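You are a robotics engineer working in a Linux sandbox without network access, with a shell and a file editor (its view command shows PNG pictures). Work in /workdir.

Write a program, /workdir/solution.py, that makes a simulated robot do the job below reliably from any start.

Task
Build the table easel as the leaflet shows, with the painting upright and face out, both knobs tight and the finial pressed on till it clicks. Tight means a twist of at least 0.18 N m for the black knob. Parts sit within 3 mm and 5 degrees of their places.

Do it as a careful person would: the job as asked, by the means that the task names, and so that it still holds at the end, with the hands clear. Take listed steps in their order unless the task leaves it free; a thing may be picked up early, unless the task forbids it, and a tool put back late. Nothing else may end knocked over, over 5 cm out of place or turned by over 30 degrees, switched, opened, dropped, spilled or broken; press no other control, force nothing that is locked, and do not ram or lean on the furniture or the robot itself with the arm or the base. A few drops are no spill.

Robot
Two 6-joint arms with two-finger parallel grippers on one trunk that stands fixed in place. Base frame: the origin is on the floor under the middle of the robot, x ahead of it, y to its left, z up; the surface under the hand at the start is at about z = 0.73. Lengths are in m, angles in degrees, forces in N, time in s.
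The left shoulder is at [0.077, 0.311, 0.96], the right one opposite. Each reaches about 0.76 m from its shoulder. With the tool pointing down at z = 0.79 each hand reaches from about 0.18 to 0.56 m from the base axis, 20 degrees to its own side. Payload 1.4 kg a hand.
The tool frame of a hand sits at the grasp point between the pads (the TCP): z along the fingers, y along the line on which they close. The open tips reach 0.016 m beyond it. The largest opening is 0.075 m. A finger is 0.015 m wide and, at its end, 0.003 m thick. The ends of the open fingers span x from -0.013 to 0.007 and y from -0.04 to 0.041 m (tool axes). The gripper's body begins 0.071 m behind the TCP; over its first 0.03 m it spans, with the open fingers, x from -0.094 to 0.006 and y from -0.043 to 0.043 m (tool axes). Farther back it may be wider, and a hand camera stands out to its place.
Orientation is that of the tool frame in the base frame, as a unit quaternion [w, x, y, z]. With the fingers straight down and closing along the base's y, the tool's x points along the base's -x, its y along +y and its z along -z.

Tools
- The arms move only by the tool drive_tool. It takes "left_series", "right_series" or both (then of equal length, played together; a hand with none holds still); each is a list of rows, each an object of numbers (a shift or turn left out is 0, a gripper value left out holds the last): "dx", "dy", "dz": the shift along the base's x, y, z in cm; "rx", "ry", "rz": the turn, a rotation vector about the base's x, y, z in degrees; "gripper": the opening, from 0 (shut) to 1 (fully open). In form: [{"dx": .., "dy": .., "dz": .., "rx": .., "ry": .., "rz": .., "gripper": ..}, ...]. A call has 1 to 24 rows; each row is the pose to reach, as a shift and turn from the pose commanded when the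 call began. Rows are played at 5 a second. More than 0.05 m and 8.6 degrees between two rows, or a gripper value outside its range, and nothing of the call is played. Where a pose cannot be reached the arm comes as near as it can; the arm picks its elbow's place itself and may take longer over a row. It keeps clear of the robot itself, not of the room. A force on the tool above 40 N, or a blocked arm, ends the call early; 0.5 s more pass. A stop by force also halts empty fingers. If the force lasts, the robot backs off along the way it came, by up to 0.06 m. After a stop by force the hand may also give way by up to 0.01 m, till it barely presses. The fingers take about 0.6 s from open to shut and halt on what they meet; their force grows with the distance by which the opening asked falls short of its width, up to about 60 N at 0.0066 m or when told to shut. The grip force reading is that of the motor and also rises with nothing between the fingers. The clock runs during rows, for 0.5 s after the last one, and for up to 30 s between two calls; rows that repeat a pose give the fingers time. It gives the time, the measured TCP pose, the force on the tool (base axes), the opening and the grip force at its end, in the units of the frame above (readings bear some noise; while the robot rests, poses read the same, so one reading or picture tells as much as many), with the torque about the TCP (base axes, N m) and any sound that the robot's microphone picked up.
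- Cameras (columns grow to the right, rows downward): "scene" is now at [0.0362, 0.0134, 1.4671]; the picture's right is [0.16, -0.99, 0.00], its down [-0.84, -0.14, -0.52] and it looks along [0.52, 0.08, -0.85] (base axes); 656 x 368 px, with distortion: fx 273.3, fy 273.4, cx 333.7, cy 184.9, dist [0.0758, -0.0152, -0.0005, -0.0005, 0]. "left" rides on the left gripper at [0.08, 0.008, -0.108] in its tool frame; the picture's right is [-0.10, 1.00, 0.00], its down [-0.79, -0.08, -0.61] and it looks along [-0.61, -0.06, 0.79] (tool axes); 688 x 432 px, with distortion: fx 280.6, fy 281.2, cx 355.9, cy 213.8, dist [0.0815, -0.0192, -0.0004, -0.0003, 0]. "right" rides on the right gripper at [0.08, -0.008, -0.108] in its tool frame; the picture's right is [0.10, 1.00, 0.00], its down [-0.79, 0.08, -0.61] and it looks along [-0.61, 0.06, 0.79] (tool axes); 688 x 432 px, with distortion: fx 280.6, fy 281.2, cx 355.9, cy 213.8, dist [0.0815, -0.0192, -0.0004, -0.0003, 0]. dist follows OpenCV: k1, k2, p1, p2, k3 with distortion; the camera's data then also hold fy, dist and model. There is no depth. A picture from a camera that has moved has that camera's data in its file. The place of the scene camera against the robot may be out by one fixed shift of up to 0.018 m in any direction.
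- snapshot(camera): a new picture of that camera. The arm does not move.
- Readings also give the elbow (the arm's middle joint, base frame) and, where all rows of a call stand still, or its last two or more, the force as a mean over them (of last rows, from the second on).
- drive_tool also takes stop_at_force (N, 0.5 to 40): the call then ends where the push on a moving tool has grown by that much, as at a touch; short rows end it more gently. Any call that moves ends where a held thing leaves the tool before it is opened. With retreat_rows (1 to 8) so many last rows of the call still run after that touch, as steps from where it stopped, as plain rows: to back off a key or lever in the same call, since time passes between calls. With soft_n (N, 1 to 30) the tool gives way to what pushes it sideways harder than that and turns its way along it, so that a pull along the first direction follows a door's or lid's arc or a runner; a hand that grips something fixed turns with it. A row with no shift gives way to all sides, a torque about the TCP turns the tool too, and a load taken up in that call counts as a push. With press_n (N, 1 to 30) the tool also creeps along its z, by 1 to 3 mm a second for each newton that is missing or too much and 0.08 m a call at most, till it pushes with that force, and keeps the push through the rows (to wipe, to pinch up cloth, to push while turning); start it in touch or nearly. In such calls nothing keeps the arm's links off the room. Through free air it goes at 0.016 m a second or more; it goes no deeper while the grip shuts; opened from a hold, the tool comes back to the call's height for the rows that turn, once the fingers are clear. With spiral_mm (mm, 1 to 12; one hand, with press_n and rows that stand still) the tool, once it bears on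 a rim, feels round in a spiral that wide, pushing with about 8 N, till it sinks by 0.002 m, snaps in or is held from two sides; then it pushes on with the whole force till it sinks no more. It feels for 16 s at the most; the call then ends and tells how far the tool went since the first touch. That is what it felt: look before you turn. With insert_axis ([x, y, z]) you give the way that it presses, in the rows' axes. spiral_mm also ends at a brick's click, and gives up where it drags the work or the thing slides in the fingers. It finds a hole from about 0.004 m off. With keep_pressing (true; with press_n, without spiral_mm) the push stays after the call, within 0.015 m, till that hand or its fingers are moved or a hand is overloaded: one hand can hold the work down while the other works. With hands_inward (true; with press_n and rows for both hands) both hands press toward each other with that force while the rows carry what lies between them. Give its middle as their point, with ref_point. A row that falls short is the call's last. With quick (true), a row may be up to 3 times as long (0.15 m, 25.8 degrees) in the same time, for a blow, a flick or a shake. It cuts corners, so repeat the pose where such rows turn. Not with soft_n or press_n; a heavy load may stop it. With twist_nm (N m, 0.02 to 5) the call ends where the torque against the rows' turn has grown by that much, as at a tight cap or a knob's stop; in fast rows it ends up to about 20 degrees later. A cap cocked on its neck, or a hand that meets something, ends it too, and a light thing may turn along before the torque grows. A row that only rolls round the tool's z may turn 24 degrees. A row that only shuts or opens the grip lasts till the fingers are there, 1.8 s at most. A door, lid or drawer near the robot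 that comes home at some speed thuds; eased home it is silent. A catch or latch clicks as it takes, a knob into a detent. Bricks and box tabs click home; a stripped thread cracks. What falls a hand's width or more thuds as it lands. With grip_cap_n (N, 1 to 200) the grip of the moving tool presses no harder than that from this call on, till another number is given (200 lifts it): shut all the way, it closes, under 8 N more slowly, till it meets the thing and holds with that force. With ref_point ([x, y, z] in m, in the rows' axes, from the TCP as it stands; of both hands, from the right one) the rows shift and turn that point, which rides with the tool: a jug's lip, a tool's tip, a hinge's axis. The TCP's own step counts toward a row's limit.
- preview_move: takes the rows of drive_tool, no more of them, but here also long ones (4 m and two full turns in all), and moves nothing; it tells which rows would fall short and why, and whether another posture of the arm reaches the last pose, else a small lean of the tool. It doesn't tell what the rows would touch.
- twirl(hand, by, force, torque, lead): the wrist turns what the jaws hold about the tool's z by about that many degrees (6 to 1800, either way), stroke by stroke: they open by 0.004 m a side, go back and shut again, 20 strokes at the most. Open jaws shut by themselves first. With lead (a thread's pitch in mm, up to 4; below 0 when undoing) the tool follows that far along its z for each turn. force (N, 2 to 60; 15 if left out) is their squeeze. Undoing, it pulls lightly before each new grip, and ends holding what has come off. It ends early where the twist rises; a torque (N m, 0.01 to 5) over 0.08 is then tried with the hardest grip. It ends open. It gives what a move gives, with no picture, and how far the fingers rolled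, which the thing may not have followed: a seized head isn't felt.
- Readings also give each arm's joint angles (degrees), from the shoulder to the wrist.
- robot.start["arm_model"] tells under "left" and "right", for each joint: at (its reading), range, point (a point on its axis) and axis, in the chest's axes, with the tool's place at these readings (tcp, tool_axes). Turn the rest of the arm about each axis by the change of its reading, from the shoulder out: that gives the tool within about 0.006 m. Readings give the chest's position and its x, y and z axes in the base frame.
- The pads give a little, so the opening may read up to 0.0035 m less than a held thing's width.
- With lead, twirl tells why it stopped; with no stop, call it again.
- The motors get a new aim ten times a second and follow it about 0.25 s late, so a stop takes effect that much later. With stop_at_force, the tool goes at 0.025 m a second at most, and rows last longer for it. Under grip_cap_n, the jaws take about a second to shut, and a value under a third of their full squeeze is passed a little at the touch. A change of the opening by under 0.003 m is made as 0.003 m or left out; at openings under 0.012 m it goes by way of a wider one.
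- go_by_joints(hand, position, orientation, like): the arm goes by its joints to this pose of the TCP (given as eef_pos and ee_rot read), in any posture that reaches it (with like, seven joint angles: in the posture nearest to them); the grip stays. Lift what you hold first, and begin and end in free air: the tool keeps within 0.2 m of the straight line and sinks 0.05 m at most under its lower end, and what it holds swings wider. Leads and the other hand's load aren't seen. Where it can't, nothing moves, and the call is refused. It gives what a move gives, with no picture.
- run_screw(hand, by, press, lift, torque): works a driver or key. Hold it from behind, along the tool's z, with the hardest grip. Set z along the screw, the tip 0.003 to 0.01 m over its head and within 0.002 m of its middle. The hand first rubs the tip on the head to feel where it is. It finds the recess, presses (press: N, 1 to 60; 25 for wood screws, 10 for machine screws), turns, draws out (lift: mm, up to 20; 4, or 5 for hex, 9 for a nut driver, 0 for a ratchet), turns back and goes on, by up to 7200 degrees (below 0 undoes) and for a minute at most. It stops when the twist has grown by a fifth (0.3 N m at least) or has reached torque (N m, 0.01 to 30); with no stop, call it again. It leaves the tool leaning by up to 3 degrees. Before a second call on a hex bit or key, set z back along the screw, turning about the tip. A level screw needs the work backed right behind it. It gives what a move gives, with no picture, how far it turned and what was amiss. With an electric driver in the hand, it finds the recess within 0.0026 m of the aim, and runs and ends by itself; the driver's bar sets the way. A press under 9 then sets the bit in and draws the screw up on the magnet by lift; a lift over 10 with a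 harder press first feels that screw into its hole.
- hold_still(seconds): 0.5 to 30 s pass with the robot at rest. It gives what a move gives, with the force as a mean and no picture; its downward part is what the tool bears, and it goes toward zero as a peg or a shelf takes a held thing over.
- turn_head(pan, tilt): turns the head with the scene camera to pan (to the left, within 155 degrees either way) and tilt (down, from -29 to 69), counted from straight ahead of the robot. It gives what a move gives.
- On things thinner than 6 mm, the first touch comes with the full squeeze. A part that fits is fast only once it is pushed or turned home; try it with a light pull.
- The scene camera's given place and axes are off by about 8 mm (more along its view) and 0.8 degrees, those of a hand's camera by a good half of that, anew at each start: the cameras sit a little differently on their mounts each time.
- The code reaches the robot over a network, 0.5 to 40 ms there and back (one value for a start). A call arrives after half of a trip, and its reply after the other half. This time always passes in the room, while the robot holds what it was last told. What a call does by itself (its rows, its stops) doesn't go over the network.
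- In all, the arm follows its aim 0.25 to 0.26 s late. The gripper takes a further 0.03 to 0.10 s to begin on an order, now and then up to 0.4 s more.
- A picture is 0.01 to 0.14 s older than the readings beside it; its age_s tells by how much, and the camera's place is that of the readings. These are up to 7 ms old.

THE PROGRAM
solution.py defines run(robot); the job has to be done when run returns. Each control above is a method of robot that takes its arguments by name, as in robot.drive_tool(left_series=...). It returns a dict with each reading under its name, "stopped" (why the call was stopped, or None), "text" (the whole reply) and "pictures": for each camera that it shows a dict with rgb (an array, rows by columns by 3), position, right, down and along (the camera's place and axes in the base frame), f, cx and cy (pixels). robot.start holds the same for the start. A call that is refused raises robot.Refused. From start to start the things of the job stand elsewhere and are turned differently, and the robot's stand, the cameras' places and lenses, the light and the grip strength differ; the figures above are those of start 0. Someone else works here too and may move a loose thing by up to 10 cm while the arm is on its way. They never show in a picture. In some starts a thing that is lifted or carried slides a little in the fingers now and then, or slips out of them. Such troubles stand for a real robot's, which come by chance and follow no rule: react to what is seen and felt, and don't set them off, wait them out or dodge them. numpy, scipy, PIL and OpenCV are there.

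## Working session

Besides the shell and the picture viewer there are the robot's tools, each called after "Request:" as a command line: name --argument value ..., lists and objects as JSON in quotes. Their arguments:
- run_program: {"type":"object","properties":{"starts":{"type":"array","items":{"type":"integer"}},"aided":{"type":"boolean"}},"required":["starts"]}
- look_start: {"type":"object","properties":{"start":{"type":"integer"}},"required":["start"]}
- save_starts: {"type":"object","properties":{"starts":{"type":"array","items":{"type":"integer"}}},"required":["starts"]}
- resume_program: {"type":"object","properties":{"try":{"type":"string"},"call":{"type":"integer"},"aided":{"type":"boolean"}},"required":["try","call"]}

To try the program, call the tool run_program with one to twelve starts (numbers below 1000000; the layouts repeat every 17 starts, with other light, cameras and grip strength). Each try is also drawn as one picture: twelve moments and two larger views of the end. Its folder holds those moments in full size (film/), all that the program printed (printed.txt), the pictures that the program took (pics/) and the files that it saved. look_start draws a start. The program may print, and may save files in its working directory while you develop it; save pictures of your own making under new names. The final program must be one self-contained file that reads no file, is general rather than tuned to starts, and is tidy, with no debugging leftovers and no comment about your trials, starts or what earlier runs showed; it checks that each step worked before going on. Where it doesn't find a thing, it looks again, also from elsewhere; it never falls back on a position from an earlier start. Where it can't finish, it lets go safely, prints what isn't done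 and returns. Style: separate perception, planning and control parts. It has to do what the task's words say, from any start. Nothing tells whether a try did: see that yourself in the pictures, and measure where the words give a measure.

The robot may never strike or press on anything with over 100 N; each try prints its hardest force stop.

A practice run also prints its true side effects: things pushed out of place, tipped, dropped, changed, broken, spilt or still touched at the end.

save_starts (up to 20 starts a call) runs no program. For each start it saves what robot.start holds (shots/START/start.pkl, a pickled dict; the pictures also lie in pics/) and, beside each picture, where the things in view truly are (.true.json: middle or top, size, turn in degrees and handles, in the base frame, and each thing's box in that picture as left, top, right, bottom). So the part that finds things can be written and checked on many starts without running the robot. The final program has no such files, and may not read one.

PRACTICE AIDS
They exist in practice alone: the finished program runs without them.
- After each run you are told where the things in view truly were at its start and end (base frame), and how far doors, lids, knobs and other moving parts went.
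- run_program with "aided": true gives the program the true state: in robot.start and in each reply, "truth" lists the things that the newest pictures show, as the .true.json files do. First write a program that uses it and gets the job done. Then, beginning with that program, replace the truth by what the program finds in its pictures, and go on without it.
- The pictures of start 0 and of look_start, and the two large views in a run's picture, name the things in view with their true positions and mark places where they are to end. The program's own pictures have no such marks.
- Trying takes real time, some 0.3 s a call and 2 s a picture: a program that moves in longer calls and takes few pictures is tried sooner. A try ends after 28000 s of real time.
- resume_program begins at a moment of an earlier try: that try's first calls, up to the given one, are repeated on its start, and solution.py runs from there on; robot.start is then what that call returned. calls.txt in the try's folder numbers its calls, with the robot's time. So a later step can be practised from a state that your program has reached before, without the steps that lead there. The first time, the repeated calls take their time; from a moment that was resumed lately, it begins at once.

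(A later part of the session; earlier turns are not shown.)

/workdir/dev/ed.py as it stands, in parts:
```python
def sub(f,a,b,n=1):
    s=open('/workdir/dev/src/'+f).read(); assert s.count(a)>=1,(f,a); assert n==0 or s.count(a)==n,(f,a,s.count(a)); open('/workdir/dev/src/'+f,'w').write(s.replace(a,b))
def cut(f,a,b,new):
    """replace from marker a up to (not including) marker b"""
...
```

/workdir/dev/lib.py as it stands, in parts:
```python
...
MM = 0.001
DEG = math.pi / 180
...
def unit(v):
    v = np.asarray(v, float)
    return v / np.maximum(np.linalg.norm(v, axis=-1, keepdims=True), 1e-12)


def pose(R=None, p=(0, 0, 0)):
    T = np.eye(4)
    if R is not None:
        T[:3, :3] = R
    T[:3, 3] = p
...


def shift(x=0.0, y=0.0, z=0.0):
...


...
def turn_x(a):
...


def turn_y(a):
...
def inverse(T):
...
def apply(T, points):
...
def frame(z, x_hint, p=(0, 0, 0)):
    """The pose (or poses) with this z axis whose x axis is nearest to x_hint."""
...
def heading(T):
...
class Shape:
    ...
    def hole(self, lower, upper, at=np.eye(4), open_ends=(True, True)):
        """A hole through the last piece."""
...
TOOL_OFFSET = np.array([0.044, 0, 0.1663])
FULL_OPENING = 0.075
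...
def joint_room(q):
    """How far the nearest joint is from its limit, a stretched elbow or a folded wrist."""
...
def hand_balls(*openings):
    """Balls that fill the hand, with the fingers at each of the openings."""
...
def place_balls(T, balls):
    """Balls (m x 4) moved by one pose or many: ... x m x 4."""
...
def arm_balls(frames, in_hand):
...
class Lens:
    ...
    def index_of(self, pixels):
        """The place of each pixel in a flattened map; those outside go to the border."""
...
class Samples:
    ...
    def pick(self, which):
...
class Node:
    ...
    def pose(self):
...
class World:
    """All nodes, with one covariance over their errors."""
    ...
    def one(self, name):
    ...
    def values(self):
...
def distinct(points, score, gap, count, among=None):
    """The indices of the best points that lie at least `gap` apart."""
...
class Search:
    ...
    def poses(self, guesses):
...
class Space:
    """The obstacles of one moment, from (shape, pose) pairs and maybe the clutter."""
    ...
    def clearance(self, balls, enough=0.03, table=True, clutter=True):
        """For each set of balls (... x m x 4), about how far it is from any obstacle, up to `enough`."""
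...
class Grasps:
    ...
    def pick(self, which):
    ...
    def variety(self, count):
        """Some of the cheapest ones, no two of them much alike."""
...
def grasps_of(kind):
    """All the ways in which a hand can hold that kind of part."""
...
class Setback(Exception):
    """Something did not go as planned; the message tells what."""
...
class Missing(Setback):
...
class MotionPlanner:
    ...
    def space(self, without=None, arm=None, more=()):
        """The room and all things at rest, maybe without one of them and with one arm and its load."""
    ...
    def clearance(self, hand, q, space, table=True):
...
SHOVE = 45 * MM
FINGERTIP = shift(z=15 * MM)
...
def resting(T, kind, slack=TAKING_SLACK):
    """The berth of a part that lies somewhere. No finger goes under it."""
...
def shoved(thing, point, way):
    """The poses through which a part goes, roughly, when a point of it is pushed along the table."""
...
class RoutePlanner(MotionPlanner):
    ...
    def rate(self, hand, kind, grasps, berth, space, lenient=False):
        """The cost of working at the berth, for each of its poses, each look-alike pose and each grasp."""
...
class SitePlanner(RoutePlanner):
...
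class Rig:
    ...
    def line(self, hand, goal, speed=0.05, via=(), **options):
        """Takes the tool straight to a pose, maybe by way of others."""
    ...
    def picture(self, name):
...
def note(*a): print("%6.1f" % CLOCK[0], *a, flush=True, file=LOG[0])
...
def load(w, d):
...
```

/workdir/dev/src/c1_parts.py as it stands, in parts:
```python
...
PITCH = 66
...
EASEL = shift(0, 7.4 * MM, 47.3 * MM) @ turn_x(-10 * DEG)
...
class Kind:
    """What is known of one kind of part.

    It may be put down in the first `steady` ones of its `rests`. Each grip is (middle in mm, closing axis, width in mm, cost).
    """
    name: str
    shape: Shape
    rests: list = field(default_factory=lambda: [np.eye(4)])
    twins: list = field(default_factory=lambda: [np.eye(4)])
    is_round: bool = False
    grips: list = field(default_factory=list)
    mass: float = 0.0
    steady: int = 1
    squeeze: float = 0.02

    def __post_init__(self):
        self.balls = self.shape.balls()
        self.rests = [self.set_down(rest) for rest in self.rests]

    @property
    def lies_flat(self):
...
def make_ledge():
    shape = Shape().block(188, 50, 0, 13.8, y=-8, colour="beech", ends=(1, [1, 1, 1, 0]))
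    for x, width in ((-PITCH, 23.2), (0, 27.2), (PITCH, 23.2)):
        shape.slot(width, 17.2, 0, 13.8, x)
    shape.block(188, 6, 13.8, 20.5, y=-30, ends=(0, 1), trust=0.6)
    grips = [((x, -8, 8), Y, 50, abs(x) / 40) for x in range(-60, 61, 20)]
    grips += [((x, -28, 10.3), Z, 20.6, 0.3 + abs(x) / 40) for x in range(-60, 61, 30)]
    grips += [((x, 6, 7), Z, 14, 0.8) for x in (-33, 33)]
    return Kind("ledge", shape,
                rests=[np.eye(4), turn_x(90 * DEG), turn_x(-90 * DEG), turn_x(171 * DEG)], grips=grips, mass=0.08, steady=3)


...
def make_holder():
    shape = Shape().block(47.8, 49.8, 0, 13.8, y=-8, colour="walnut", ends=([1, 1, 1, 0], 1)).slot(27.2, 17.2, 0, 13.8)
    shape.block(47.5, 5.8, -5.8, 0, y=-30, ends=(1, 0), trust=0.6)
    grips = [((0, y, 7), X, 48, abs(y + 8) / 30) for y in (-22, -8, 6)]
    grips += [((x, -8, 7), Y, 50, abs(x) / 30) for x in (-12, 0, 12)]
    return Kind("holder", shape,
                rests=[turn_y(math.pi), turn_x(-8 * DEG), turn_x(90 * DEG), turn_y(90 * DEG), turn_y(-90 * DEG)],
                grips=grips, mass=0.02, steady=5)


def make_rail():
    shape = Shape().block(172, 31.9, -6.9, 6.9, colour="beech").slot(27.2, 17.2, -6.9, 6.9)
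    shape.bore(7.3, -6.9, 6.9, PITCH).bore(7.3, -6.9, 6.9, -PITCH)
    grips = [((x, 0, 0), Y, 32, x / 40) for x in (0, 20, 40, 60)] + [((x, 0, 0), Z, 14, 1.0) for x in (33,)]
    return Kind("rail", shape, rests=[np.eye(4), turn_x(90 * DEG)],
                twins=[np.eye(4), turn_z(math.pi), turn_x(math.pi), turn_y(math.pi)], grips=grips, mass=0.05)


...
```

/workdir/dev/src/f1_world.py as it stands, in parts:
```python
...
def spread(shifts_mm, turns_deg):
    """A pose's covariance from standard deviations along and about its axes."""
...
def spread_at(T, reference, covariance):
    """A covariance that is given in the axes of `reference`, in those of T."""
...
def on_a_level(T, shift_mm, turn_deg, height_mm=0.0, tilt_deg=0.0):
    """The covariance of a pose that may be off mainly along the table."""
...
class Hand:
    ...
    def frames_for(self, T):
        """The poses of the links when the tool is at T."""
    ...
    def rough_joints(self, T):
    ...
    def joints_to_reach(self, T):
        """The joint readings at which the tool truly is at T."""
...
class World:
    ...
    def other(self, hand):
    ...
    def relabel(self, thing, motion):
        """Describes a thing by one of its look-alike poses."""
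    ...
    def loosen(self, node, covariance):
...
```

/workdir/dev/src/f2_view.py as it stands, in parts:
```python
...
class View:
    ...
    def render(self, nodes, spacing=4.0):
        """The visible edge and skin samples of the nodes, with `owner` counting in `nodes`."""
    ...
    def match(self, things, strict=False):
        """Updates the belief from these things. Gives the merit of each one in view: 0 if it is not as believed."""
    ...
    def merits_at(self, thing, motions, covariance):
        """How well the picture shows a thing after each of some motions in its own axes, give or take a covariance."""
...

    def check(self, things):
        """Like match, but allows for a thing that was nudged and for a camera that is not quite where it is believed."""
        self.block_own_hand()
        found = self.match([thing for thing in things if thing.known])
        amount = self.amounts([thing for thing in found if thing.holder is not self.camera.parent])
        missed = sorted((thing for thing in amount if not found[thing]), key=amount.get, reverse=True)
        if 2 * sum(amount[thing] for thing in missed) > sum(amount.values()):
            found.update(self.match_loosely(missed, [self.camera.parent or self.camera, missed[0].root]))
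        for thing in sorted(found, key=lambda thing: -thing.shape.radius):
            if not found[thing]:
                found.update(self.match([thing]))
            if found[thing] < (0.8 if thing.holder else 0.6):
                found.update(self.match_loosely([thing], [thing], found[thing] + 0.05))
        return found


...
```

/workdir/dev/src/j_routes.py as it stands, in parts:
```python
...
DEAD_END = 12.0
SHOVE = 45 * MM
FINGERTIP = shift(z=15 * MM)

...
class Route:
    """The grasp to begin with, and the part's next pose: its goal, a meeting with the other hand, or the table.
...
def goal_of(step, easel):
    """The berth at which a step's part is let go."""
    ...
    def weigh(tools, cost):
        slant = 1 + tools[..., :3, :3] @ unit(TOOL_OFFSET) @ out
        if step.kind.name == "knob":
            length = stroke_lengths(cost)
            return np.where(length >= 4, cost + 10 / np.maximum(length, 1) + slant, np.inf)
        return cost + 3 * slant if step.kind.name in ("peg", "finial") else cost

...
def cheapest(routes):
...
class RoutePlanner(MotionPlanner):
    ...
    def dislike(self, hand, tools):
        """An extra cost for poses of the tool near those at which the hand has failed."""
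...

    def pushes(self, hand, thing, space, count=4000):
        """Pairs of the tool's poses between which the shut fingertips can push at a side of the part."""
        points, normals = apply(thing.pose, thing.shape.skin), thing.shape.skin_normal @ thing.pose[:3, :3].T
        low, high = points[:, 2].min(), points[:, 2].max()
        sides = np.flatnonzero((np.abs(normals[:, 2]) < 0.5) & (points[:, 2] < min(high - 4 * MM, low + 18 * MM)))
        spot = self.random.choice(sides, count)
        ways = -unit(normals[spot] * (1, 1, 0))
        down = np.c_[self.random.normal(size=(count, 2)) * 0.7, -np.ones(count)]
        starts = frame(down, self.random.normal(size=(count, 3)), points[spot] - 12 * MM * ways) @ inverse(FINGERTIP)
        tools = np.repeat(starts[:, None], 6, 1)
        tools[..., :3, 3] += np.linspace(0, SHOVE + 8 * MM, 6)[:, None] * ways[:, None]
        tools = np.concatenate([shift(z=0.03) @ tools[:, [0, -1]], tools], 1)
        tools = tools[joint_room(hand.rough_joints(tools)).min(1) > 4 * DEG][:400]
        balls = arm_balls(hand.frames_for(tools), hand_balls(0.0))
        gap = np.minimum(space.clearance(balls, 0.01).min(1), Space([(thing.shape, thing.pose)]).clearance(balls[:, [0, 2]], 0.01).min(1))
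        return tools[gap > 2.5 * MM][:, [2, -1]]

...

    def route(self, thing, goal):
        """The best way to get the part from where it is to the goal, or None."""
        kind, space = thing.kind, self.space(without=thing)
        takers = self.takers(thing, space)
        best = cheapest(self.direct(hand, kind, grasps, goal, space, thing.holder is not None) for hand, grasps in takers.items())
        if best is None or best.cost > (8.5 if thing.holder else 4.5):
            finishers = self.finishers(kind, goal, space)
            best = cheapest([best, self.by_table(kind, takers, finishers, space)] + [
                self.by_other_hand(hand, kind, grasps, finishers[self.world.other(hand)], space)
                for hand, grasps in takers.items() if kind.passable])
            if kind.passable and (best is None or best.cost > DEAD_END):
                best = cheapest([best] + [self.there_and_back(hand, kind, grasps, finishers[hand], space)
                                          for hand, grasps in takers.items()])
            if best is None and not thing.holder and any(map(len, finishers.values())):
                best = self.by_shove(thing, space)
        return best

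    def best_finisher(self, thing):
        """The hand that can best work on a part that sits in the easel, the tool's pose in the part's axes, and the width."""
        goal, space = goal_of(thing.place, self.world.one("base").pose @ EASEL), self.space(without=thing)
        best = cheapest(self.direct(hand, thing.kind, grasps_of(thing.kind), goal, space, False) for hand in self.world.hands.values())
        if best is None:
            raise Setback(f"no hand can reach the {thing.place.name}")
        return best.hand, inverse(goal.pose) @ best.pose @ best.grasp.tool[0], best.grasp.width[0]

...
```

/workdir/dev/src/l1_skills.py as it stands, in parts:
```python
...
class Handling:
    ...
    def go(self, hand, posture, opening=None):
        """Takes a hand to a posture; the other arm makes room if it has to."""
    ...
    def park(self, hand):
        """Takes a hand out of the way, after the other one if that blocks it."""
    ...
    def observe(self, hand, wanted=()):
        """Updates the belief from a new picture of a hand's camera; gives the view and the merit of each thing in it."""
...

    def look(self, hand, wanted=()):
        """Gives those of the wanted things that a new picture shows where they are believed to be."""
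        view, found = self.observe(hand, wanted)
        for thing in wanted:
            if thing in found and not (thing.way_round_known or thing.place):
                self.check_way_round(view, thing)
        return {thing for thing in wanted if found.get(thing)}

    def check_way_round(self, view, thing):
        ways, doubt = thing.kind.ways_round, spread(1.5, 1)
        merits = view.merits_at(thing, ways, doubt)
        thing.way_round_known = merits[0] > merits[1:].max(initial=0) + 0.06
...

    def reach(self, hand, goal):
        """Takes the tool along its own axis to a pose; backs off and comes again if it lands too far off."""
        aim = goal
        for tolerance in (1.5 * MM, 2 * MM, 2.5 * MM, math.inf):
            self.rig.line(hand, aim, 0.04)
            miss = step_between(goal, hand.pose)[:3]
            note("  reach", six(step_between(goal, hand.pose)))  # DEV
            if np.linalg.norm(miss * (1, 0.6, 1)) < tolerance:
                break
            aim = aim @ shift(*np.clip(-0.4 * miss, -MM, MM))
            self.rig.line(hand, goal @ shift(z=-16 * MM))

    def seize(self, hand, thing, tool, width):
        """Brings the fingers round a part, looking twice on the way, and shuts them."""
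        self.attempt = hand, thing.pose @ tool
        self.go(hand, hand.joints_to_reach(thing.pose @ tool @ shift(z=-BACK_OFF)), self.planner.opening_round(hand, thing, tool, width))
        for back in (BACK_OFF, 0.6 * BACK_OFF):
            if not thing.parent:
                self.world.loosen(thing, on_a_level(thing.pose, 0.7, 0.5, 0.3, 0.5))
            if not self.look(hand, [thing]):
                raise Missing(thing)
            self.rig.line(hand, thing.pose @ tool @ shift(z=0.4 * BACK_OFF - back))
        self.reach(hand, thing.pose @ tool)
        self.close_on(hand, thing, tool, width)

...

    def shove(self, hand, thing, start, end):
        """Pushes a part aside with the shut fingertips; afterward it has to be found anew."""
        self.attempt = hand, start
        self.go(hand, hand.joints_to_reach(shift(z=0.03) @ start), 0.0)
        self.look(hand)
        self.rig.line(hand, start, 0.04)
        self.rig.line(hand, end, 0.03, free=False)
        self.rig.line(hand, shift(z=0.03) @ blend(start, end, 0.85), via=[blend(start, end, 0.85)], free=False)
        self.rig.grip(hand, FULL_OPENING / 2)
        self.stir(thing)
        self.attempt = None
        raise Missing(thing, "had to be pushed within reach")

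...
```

```bash
cd /workdir/dev; grep CHECKPOINT ../runs/027_start25/log.txt | tail -3; cat > sh1.py <<'E'
from tools import *
import sys
w=load(World(),pickle.load(open(sys.argv[1],'rb'))['world']);P=SitePlanner(w);t=w.one(sys.argv[2]);space=P.space(without=t)
print(t.pose.round(3),(inverse(w.one('tray').pose)@t.pose).round(3))
for hand in w.hands.values():
    pushes=P.pushes(hand,t,space);tips=(pushes@FINGERTIP)[...,:3,3];print(hand.name,len(pushes))
    grasps=grasps_of(t.kind).variety(300)
    for k in distinct(tips.reshape(-1,6),np.zeros(len(tips)),10*MM,25):
        way=unit(tips[k,1]-tips[k,0]);poses=shoved(t,tips[k,0]+12*MM*way,SHOVE*way)
        gaps=space.clearance(place_balls(shift(z=2*MM)@poses,t.kind.balls),table=False)
        cost=P.rate(hand,t.kind,grasps,resting(poses[-1],t.kind),space)
        print((apply(inverse(t.pose),tips[k,0])*1e3).round(),way[:2],(gaps*1e3).round(),np.isfinite(cost).sum(),'%.3f'%np.linalg.norm(apply(poses[-1],t.shape.middle)-hand.shoulder.pose[:3,3]),round(heading(poses[-1])/DEG))
E
python sh1.py ../runs/027_start25/cp0260.pkl ledge
```

```text
 452.1 CHECKPOINT 235 holding right peg
 501.9 CHECKPOINT 261 right peg
 809.3 CHECKPOINT 392 endTraceback (most recent call last):
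  File "/workdir/dev/sh1.py", line 3, in <module>
    w=load(World(),pickle.load(open(sys.argv[1],'rb'))['world']);P=SitePlanner(w);t=w.one(sys.argv[2]);space=P.space(without=t)
                               ~~~~^^^^^^^^^^^^^^^^^^
FileNotFoundError: [Errno 2] No such file or directory: '../runs/027_start25/cp0260.pkl'
```

```bash
cd /workdir/dev; python sh1.py ../runs/027_start25/cp0261.pkl ledge
```

```text
[[-0.63 -0.69  0.35  0.6 ]
 [ 0.78 -0.54  0.32  0.53]
 [-0.03  0.48  0.88  0.75]
 [ 0.    0.    0.    1.  ]] [[-0.72  0.6  -0.35 -0.17]
 [-0.69 -0.64  0.32  0.03]
 [-0.04  0.48  0.88  0.02]
 [ 0.    0.    0.    1.  ]]
left 2
[-106.  -29.   11.] [-0.63  0.78] [2. 2. 2. 2. 3.] 0 0.619 134
right 0
```

```bash
cd /workdir/dev; sed -n '750,777p;870,900p' ../runs/027_start20/log.txt | grep -v -E "outlook|ways|look " | cut -c1-330; grep -n -B1 -A6 "^MOUNT\|self.room" src/*.py | cut -c1-190 | head -40; sed -n '/^class Thing/,/^class Hand/p' src/f1_world.py; sed -n '/def misplacement/,/^$/p' src/f1_world.py
```

```text
1327.0   grip 0.0264 0.028 57.9
1329.3  route knob 2.0 right goal [-6. -0. 21.] [ 0.72 -0.   -0.69] [ 0.  1. -0.] [0.234, 0.072, 0.984]
1329.3 CHECKPOINT 665 holding right knob
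1336.8   move to 20.0: height 20.8 off [[0.4, -0.9, 0.0]] rot [-0.1  0.2  0.3] sd 1.50 F [9.7, 5.3, 4.4] base [299. 118.] -179
1336.8   seen height 21.2 off [[1.3, -1.2, 0.0]] rot [-0.8 -0.8  0.3] sd 0.93 F [9.7, 5.3, 4.4] base [299. 118.] -179
1341.5   seen height 21.6 off [[0.8, -0.5, 0.0]] rot [-2.3 -3.3  0.4] sd 1.26 F [9.4, 4.6, 3.1] base [299. 119.] -179
1345.1   seen height 21.3 off [[-1.2, 0.8, -0.0]] rot [0.1 0.1 0. ] sd 2.36 F [10.5, 4.1, 3.7] base [299. 119.] -179
1350.0   seen height 21.4 off [[-0.7, 0.2, -0.0]] rot [-0.2 -0.1  0.2] sd 0.39 F [10.3, 5.3, 3.3] base [299. 119.] -179
1352.0   move to 14.0: height 15.6 off [[0.3, -0.2, 0.0]] rot [0.1 0.3 0.3] sd 0.55 F [8.1, 4.0, 2.9] base [299. 119.] -179
1354.0   move to 4.0: height 7.7 off [[1.1, -3.4, 0.0]] rot [-0.8 -0.6 -0.4] sd 0.65 F [7.5, 3.1, 7.4] base [299. 119.] -179
1354.0   seen height 7.9 off [[1.6, -1.7, 0.0]] rot [-1.1 -0.7 -0.4] sd 0.62 F [7.5, 3.1, 7.4] base [299. 119.] -179
1364.2   seen height 8.8 off [[1.8, -0.8, -0.0]] rot [-1.9 -1.5  0.5] sd 2.08 F [5.7, 1.3, 6.9] base [299. 120.] -179
1369.5   STOP left None rm can: row 5 (row 5: the arm would meet the robot's body; short by 0.003 m and 4.0 degrees)
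1372.4 SETBACK the left arm was stopped: out of reach, approached as far as the arm can: row 5 (row 5: the arm would meet the robot's body; short by 0.003 m and 4.0 degrees)
1372.4 STEP right knob
1637.3   stroke -21 [-0.0 -1.5 0.4|-0.3 0.5 0.3] T 0.11 0.0264
1644.0   stroke 172 [-0.8 0.3 -0.0|-0.0 0.1 -0.4] T -0.05 0.0402
1647.9   stroke -21 [-1.3 -0.1 0.5|0.1 0.0 0.1] T 0.10 0.0264
1650.7   stroke -21 [-0.8 0.6 0.4|0.1 0.1 0.2] T 0.13 0.0264
1653.4   stroke -21 [-0.8 0.0 0.4|0.3 0.2 -0.2] T 0.13 0.0264
1656.2   stroke -21 [-1.4 0.2 0.5|-0.1 0.3 0.5] T 0.25 0.0264
1658.9   stroke -21 [-0.0 -1.0 0.8|-0.1 0.6 1.7] T 0.38 0.0264
1660.6   stroke -2 [1.0 -0.6 0.2|-0.1 0.4 2.0] T 0.42 0.0264
1663.9   seen height 0.9 off [[-0.4, -0.4, -0.0]] rot [ 0.2  0.2 -0.1] sd 1.13 F [1.2, -0.5, -5.9] base [299. 119.] -179
1667.4   STOP left None rm can: row 11 (row 11: the arm would meet the robot's body; short by 0.018 m and 5.0 degrees)
1668.2 SETBACK the left arm was stopped: out of reach, approached as far as the arm can: row 11 (row 11: the arm would meet the robot's body; short by 0.018 m and 5.0 degrees)
1668.2 STEP right knob
1668.2   head #794 17.0 [0.8]
1668.2 CHECKPOINT 794 threaded
1668.2 spins [-345. -525.] right tilt 15.000000000000018 [-3.33  3.33 13.99]
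1674.2   seen height 0.9 off [[-0.4, -0.4, -0.0]] rot [ 0.2  0.2 -0.1] sd 1.13 F [-5.9, -6.5, -6.4] base [299. 119.] -179
1680.5   stroke 89 [-0.5 -0.5 -0.7|0.2 -0.2 -0.1] T -0.08 0.0405
1680.5   seen height 0.9 off [[-0.4, -0.4, -0.0]] rot [ 0.2  0.2 -0.1] sd 1.13 F [-6.2, -6.5, -4.2] base [299. 119.] -179
1683.6   STOP right stopped in row 9 (right hand): the torque grew by the amount asked; the commanded pose is now the measured one None
1685.1    the right arm was stopped: stopped in row 9 (right hand): the torque grew by the amount asked; the commanded pose is now the measured one T -0.04
1686.8   stroke -2 [-0.9 -0.1 -0.3|-0.3 0.2 1.7] T 0.44 0.0264
1690.1   seen height 0.7 off [[-0.1, -0.2, 0.0]] rot [ 0.1  0.3 -0.1] sd 0.99 F [-2.9, -1.4, -4.8] base [299. 120.] -179
1694.3   seen height 1.2 off [[0.2, -0.1, 0.0]] rot [0.1 0.4 0.1] sd 0.54 F [-3.2, -1.2, -4.3] base [298. 119.] -179
1694.3 CHECKPOINT 807 right knob
1694.3 STEP finial
src/c2_robot.py-165-
src/c2_robot.py:166:MOUNT = Shape().block(400, 900, 700, 885, -40)
src/c2_robot.py-167-TRUNK = Shape().block(110, 110, 885, 1400).block(200, 200, 1380, 1560)
--
src/f1_world.py-156-        self.cov, self.nodes = np.zeros((0, 0)), []
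src/f1_world.py:157:        self.room, self.clutter = [(MOUNT, np.eye(4)), (TRUNK, np.eye(4))], None
src/f1_world.py-158-        self.hands = {name: self._add(Hand, np.diag(Hand.DOUBT.ravel() ** 2), name) for name in HANDS}
src/f1_world.py-159-        for name, hand in self.hands.items():
src/f1_world.py-160-            hand.shoulder = self._add(Node, spread((8, 3, 3), (0.3, 0.6, 0.3)), None, SHOULDER[name] @ turn_y(-0.8 * DEG))
src/f1_world.py-161-            hand.camera = self._add(Node, spread((3, 3, 5.5), 0.35), hand, CAMERA_MOUNT[name])
src/f1_world.py-162-        self.head, self.lens = (self._add(Node, np.zeros((6, 6)), None, np.eye(4)) for _ in range(2))
src/f1_world.py-163-        self.things = [self._add(Thing, np.zeros((6, 6)), kind)
class Thing(Node):
    def __init__(self, slot, kind):
        super().__init__(slot, None, None)
        self.kind, self.shape = kind, kind.shape
        self.place, self.width, self.fast, self.way_round_known = None, 0.0, False, False

    @property
    def known(self):
        return self.root.local is not None

    @property
    def holder(self):
        return self.parent if isinstance(self.parent, Hand) else None

    @property
    def root(self):
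        return self.parent.root if isinstance(self.parent, Thing) else self

    @property
    def middle(self):
        return apply(self.pose, self.shape.middle)

    def slipping(self, shift_mm, turn_deg):
        """The covariance of a slip in the fingers; round parts pivot between the pads more easily."""
        pivot = turn_deg * (2.2 if self.kind.is_round else 1)
        return spread_at(self.pose, self.holder.pose, spread(np.multiply((1, 0.2, 1), shift_mm), (turn_deg / 3, pivot, turn_deg / 3)))

    @property
    def surprises(self):
        """The covariance of a slip in the fingers, or of a nudge."""
        if self.holder:
            return self.slipping(4, 7)
        if self.place and self.place.hosts:
            return spread(1.5, 0.8)
        if self.kind.lies_flat:
            return on_a_level(self.pose, 4, 1.5)
        return on_a_level(self.pose, 4, min(25, 0.25 / self.shape.radius), 1, 2)


class Hand:
    def misplacement(self, step):
        """How far a step's part is from where it belongs on its hosts."""
        places = [self.at(host).pose @ inverse(host.place) @ step.place for host in step.hosts]
        return np.linalg.norm(self.at(step).middle - np.mean([apply(T, step.kind.shape.middle) for T in places], 0))
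```

```bash
cd /workdir/dev; sed -n '/    def put(self/,/    def misplacement/p' src/f1_world.py | head -90; grep -n "def spread\|def on_a_level" -A5 src/a_geometry.py src/f1_world.py | cut -c1-170; grep -n "def heart" -A5 src/b_shapes.py
```

```text
    def put(self, node, T, covariance, parent=None, tied_to=None):
        """Sets a node's pose anew. With `tied_to`, it also shares that node's present error."""
        node.parent, node.local = parent, T if parent is None else inverse(parent.pose) @ T
        G = np.zeros((6, len(self.cov)))
        if tied_to is not None:
            G = self.slope(tied_to, None, T) - (0 if parent is None else self.slope(parent, None, T))
        shared = G @ self.cov
        self.cov[node.slot, :], self.cov[:, node.slot] = shared, shared.T
        self.cov[node.slot, node.slot] = shared @ G.T + covariance

    def relabel(self, thing, motion):
        """Describes a thing by one of its look-alike poses."""
        thing.local, A = thing.local @ motion, adjoint(inverse(motion))
        self.cov[thing.slot, :] = A @ self.cov[thing.slot, :]
        self.cov[:, thing.slot] = self.cov[:, thing.slot] @ A.T

    def forget(self, thing):
        self.put(thing, None, np.zeros((6, 6)))
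        thing.way_round_known = False

    def loosen(self, node, covariance):
        self.cov[node.slot, node.slot] += covariance

    def slope(self, node, seen_from, T=None):
        """The step of a node against another (or the room), in the axes of T, per change of the state."""
        back = inverse(node.pose if T is None else T)
        G = adjoint(back @ node.pose) @ node.slope(len(self.cov))
        return G if seen_from is None else G - adjoint(back @ seen_from.pose) @ seen_from.slope(len(self.cov))

    def doubt(self, node, seen_from, T=None):
        G = self.slope(node, seen_from, T)
        return G @ self.cov @ G.T

    def assume(self, node, T, covariance, axes):
        """Takes in that a node is at T along and about some of T's axes."""
        G, miss = self.slope(node, None, T)[axes], -step_between(T, node.pose)[axes]
        gain = self.cov @ G.T @ np.linalg.inv(G @ self.cov @ G.T + covariance[np.ix_(axes, axes)])
        self.correct(gain @ miss)
        self.cov = self.cov - gain @ G @ self.cov

    def arm_moved(self, hand, q, came_from):
        """Takes in new joint readings; what was known of the last term fades with the way gone."""
        if hand.q is not None:
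            way = np.abs(q - hand.q)
            kept = np.exp(-0.15 * np.minimum(way / DEG, 1) - np.linalg.norm(way) / (40 * DEG))
            rest = np.arange(hand.slot.stop - 6, hand.slot.stop)
            hand.local = np.r_[hand.local[:4], hand.local[4:] * kept]
            self.cov[rest, :] *= kept[:, None]
            self.cov[:, rest] *= kept
            self.cov[rest, rest] += (1 - kept ** 2) * Hand.DOUBT[4] ** 2
        hand.q, hand.came_from = q, came_from


src/f1_world.py:5:def spread(shifts_mm, turns_deg):
src/f1_world.py-6-    """A pose's covariance from standard deviations along and about its axes."""
src/f1_world.py-7-    return np.diag(np.r_[np.broadcast_to(shifts_mm, 3) * MM, np.broadcast_to(turns_deg, 3) * DEG] ** 2)
src/f1_world.py-8-
src/f1_world.py-9-
src/f1_world.py:10:def spread_at(T, reference, covariance):
src/f1_world.py-11-    """A covariance that is given in the axes of `reference`, in those of T."""
src/f1_world.py-12-    A = adjoint(inverse(T) @ reference)
src/f1_world.py-13-    return A @ covariance @ A.T
src/f1_world.py-14-
src/f1_world.py-15-
src/f1_world.py:16:def on_a_level(T, shift_mm, turn_deg, height_mm=0.0, tilt_deg=0.0):
src/f1_world.py-17-    """The covariance of a pose that may be off mainly along the table."""
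src/f1_world.py-18-    return spread_at(T, pose(None, T[:3, 3]), spread((shift_mm, shift_mm, height_mm), (tilt_deg, tilt_deg, turn_deg)))
src/f1_world.py-19-
src/f1_world.py-20-
src/f1_world.py-21-class Node:
138:    def heart(self):
139-        """The middle of the coloured skin, without metal tips."""
140-        return (self.skin.min(0) + self.skin.max(0)) / 2
141-
142-    def balls(self):
143-        """Balls (x, y, z, radius) that roughly fill the shape."""
```

```bash
cd /workdir/dev; python - <<'E'
from ed import *
# A: painting face test
sub('f2_view.py','''    def check(self, things):
''','''    def landscape_merits(self, painting, motions):
        """How well the painting's visible face fits each of some motions: the field is far less blue than the sky, the back is plain."""
        skin = self.render([painting])[1]
        skin = skin.pick(np.abs(skin.local[:, 1]) > 7.5 * MM)
        _, green, blue = np.log(self.picture.rgb.reshape(-1, 3)[self.picture.index_of(skin.pixel)] + 8.0).T
        low, high = ((green - blue)[side * (skin.local[:, 2] - 55 * MM) > 20 * MM] for side in (-1, 1))
        if min(len(low), len(high)) < 5:
            return np.zeros(len(motions))
        shown = np.clip((np.median(low) - np.median(high)) / 0.6, -1, 1)
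        expected = (motions[:, 1, 1] * skin.local[0, 1] < 0) * motions[:, 2, 2]
        return 1 - np.abs(shown - expected) + 0.01 * motions[:, 2, 2]

    def check(self, things):
''')
cut('l1_skills.py','    def look(self, hand, wanted=()):','    def reach(self','''    def look(self, hand, wanted=()):
        """Gives those of the wanted things that a new picture shows where they are believed to be."""
        view, found = self.observe(hand, wanted)
        for thing in found:
            is_due = found[thing] if thing.kind.name == "painting" else thing in wanted and not thing.place
            if is_due and not thing.way_round_known and view.turn_right_way_round(thing) and thing in wanted:
                self.attempt = None
                raise Setback(f"the {thing.kind.name} is another way round than it seemed")
        return {thing for thing in wanted if found.get(thing)}

''')
sub('f2_view.py','''    def check(self, things):
''','''    def turn_right_way_round(self, thing):
        """Tells whether the picture shows a thing another way round than believed, and if so mends the belief."""
        ways, size = thing.kind.ways_round, np.ptp(thing.shape.skin, axis=0)
        turns = np.minimum(7 * MM / np.maximum(np.roll(size, 1), np.roll(size, 2)) / DEG, 8)
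        doubt = spread_at(np.eye(4), shift(*thing.shape.heart), spread(1.5, 1) if thing.holder else spread(2, turns))
        merits = self.landscape_merits(thing, ways) if thing.kind.name == "painting" else self.merits_at(thing, ways, doubt)
        note("  ways", thing.kind.name, merits.round(2)) if len(ways) > 1 and merits.any() else None  # DEV
        thing.way_round_known = merits[0] > max(0.7, merits[1:].max(initial=0) + 0.06)
        if merits.max() < max(0.75, merits[0] + 0.06):
            return False
        self.world.relabel(thing, ways[merits.argmax()])
        self.world.loosen(thing, doubt)
        self.match([thing])
        return True

    def check(self, things):
''')
# pegs slide along their holes
sub('f1_world.py','''            return spread(1.5, 0.8)
''','''            return spread((0.4, 0.4, 3.5), 0.5) if self.kind.name == "peg" else spread(1.5, 0.8)
''')
# C: hooks
sub('c1_parts.py','''    It may be put down in the first `steady` ones of its `rests`. Each grip is (middle in mm, closing axis, width in mm, cost).
''','''    It may be put down in the first `steady` ones of its `rests`. Each grip is (middle in mm, closing axis, width in mm, cost).
    `hooks` are the middles (mm) of holes by which the fingertips can drag it.
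''')
sub('c1_parts.py','''    mass: float = 0.0
''','''    hooks: list = field(default_factory=list)
    mass: float = 0.0
''')
sub('c1_parts.py','''    return Kind("ledge", shape,
                rests=[np.eye(4), turn_x(90 * DEG), turn_x(-90 * DEG), turn_x(171 * DEG)], grips=grips, mass=0.08, steady=3)
''','''    return Kind("ledge", shape, rests=[np.eye(4), turn_x(90 * DEG), turn_x(-90 * DEG), turn_x(171 * DEG)],
                grips=grips, hooks=[(x, 0, 7) for x in (-PITCH, 0, PITCH)], mass=0.08, steady=3)
''')
sub('c1_parts.py','grips=grips, mass=0.02, steady=5)','grips=grips, hooks=[(0, 0, 7)], mass=0.02, steady=5)')
sub('c1_parts.py','turn_y(math.pi)], grips=grips, mass=0.05)','turn_y(math.pi)], grips=grips, hooks=[(0, 0, 0)], mass=0.05)')
cut('j_routes.py','    def pushes(self','    def route(self','''    def pushes(self, hand, thing, space, by_hook, count=4000):
        """Pairs of the tool's poses between which the shut fingertips can push at a side of the part, or drag it by a hole."""
        outward = unit((thing.middle - hand.shoulder.pose[:3, 3]) * (1, 1, 0))
        aside = self.random.normal(size=(2, count, 3)) * (1, 1, 0)
        if by_hook:
            points, ways = self.random.choice(apply(thing.pose, np.multiply(thing.kind.hooks, MM)), count), unit(0.5 * aside[0] - outward)
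        else:
            points, normals = apply(thing.pose, thing.shape.skin), thing.shape.skin_normal @ thing.pose[:3, :3].T
            highest = min(points[:, 2].max() - 4 * MM, points[:, 2].min() + 18 * MM)
            spot = self.random.choice(np.flatnonzero((np.abs(normals[:, 2]) < 0.5) & (points[:, 2] < highest)), count)
            ways = -unit(normals[spot] * (1, 1, 0))
            points = points[spot] - RUN_UP * ways
        slant = self.random.uniform(0, 1.2, (count, 1)) * outward + 0.35 * aside[1]
        tools = np.repeat((frame(slant - Z, self.random.normal(size=(count, 3)), points) @ inverse(FINGERTIP))[:, None], 6, 1)
        tools[..., :3, 3] += np.linspace(0, SHOVE + 8 * MM, 6)[:, None] * ways[:, None]
        tools = np.concatenate([shift(z=0.03) @ tools[:, [0, -1]], tools], 1)
        tools = tools[joint_room(hand.rough_joints(tools)).min(1) > 4 * DEG][:400]
        balls = arm_balls(hand.frames_for(tools), hand_balls(0.0))
        own_gap = Space([(thing.shape, shift(z=-13 * MM * by_hook) @ thing.pose)]).clearance(balls[:, [0, 2]], 0.01)
        return tools[np.minimum(space.clearance(balls, 0.01).min(1), own_gap.min(1)) > 2.5 * MM][:, [2, -1]]

    def by_shove(self, thing, space):
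        """The best way to push or drag a part that no hand can take toward a place where one can."""
        routes, grasps = [], grasps_of(thing.kind).variety(300)
        for hand, by_hook in itertools.product(self.world.hands.values(), {False, bool(thing.kind.hooks)}):
            pushes, shoulder = self.pushes(hand, thing, space, by_hook), hand.shoulder.pose[:3, 3]
            tips, costs = (pushes @ FINGERTIP)[..., :3, 3], self.dislike(hand, pushes[:, 0]) + 2 * pushes[:, 0, 2, 2]
            for k in distinct(tips.reshape(-1, 6), -costs, 10 * MM, 25):
                way = unit(tips[k, 1] - tips[k, 0])
                poses = shoved(thing, tips[k, 0] + RUN_UP * way, SHOVE * way)
                gaps = space.clearance(place_balls(shift(z=4 * MM) @ poses, thing.kind.balls), table=False)
                choices = np.isfinite(self.rate(hand, thing.kind, grasps, resting(poses[-1], thing.kind), space)).sum()
                nearer = np.linalg.norm(thing.middle - shoulder) - np.linalg.norm(apply(poses[-1], thing.shape.middle) - shoulder)
                if gaps.min() > min(gaps[0], 0) - 1.5 * MM and (choices > 2 or nearer > 10 * MM):
                    routes.append(Route(2 * DEAD_END + costs[k] - 10 * nearer - math.log(1 + choices), hand, None, "shove", pushes[k]))
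        return cheapest(routes)

''')
sub('j_routes.py','SHOVE = 45 * MM\n','SHOVE, RUN_UP = 45 * MM, 12 * MM\n')
cut('l1_skills.py','    def shove(self','        self.rig.line(hand, start, 0.04)','''    def shove(self, hand, thing, start, end):
        """Pushes or drags a part with the shut fingertips; afterward it has to be found anew."""
        self.attempt, tip = (hand, start), (start @ FINGERTIP)[:3, 3]
        spot = apply(inverse(thing.pose), tip)
        self.park(self.world.other(hand))
        self.go(hand, hand.joints_to_reach(shift(z=0.03) @ start), FULL_OPENING)
        self.world.loosen(thing, on_a_level(thing.pose, 0.7, 0.5, 0.3, 0.5))
        if not self.look(hand, [thing]):
            raise Missing(thing)
        start, end = shift(*apply(thing.pose, spot) - tip) @ np.array([start, end])
        self.rig.line(hand, shift(z=0.018) @ start, opening=0.0)
''')
sub('l1_skills.py','''        self.rig.line(hand, start, 0.04)
''','''        self.rig.line(hand, start, 0.03, free=False)
''')
# finisher of a part that is in
sub('j_routes.py','''        goal, space = goal_of(thing.place, self.world.one("base").pose @ EASEL), self.space(without=thing)
''','''        goal, space = goal_of(thing.place, self.world.one("base").pose @ EASEL), self.space(without=thing)
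        goal.clear = thing.pose[:3, 3] - goal.pose[:3, 3]
''')
sub('j_routes.py','slant = 1 + tools[..., :3, :3] @ unit(TOOL_OFFSET) @ out','slant = 1 - np.abs(tools[..., :3, :3] @ unit(TOOL_OFFSET) @ out)')
sub('l1_skills.py','''            if not self.look(hand, [thing]):
                raise Missing(thing)
            self.rig.line(hand, thing.pose @ tool''','''            if not self.look(hand, [thing]) and not thing.parent:
                raise Missing(thing)
            self.rig.line(hand, thing.pose @ tool''')
E
grep -n "not thing.parent" src/l1_skills.py; sed -n '/def world_dummy/p' src/*.py; grep -n "def at(" -A4 src/f1_world.py
```

```text
102:            if not thing.parent:
104:            if not self.look(hand, [thing]) and not thing.parent:
182:    def at(self, step):
183-        return next((thing for thing in self.things if thing.place is step), None)
184-
185-    def misplacement(self, step):
186-        """How far a step's part is from where it belongs on its hosts."""
```

```bash
cd /workdir/dev; wc -l src/*.py; ls ../runs | tail -20; df -h /workdir | tail -1; free -m
```

```text
   130 src/a_geometry.py
   176 src/b_shapes.py
   182 src/c1_parts.py
   167 src/c2_robot.py
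    46 src/c3_steps.py
   252 src/d_edges.py
    39 src/e_colours.py
   257 src/f1_world.py
   298 src/f2_view.py
   364 src/g_finder.py
    87 src/h_space.py
   194 src/i_motion.py
   313 src/j_routes.py
    86 src/j_site.py
   160 src/k_rig.py
   185 src/l1_skills.py
   114 src/l2_scouting.py
   437 src/m_fitting.py
   132 src/n_job.py
  3619 total
021_start11
021_start7
021_start9
022_start9
023_start9
024_start3
024_start5
025_start3
025_start5
026_start0
026_start1
026_start2
026_start4
027_start20
027_start22
027_start25
027_start33
028_start20
029_start20
030_start20
/dev/vda        252G  2.0G   80G   3% /
               total        used        free      shared  buff/cache   available
Mem:            3984         315        3583          13         305        3669
Swap:              0           0           0
```

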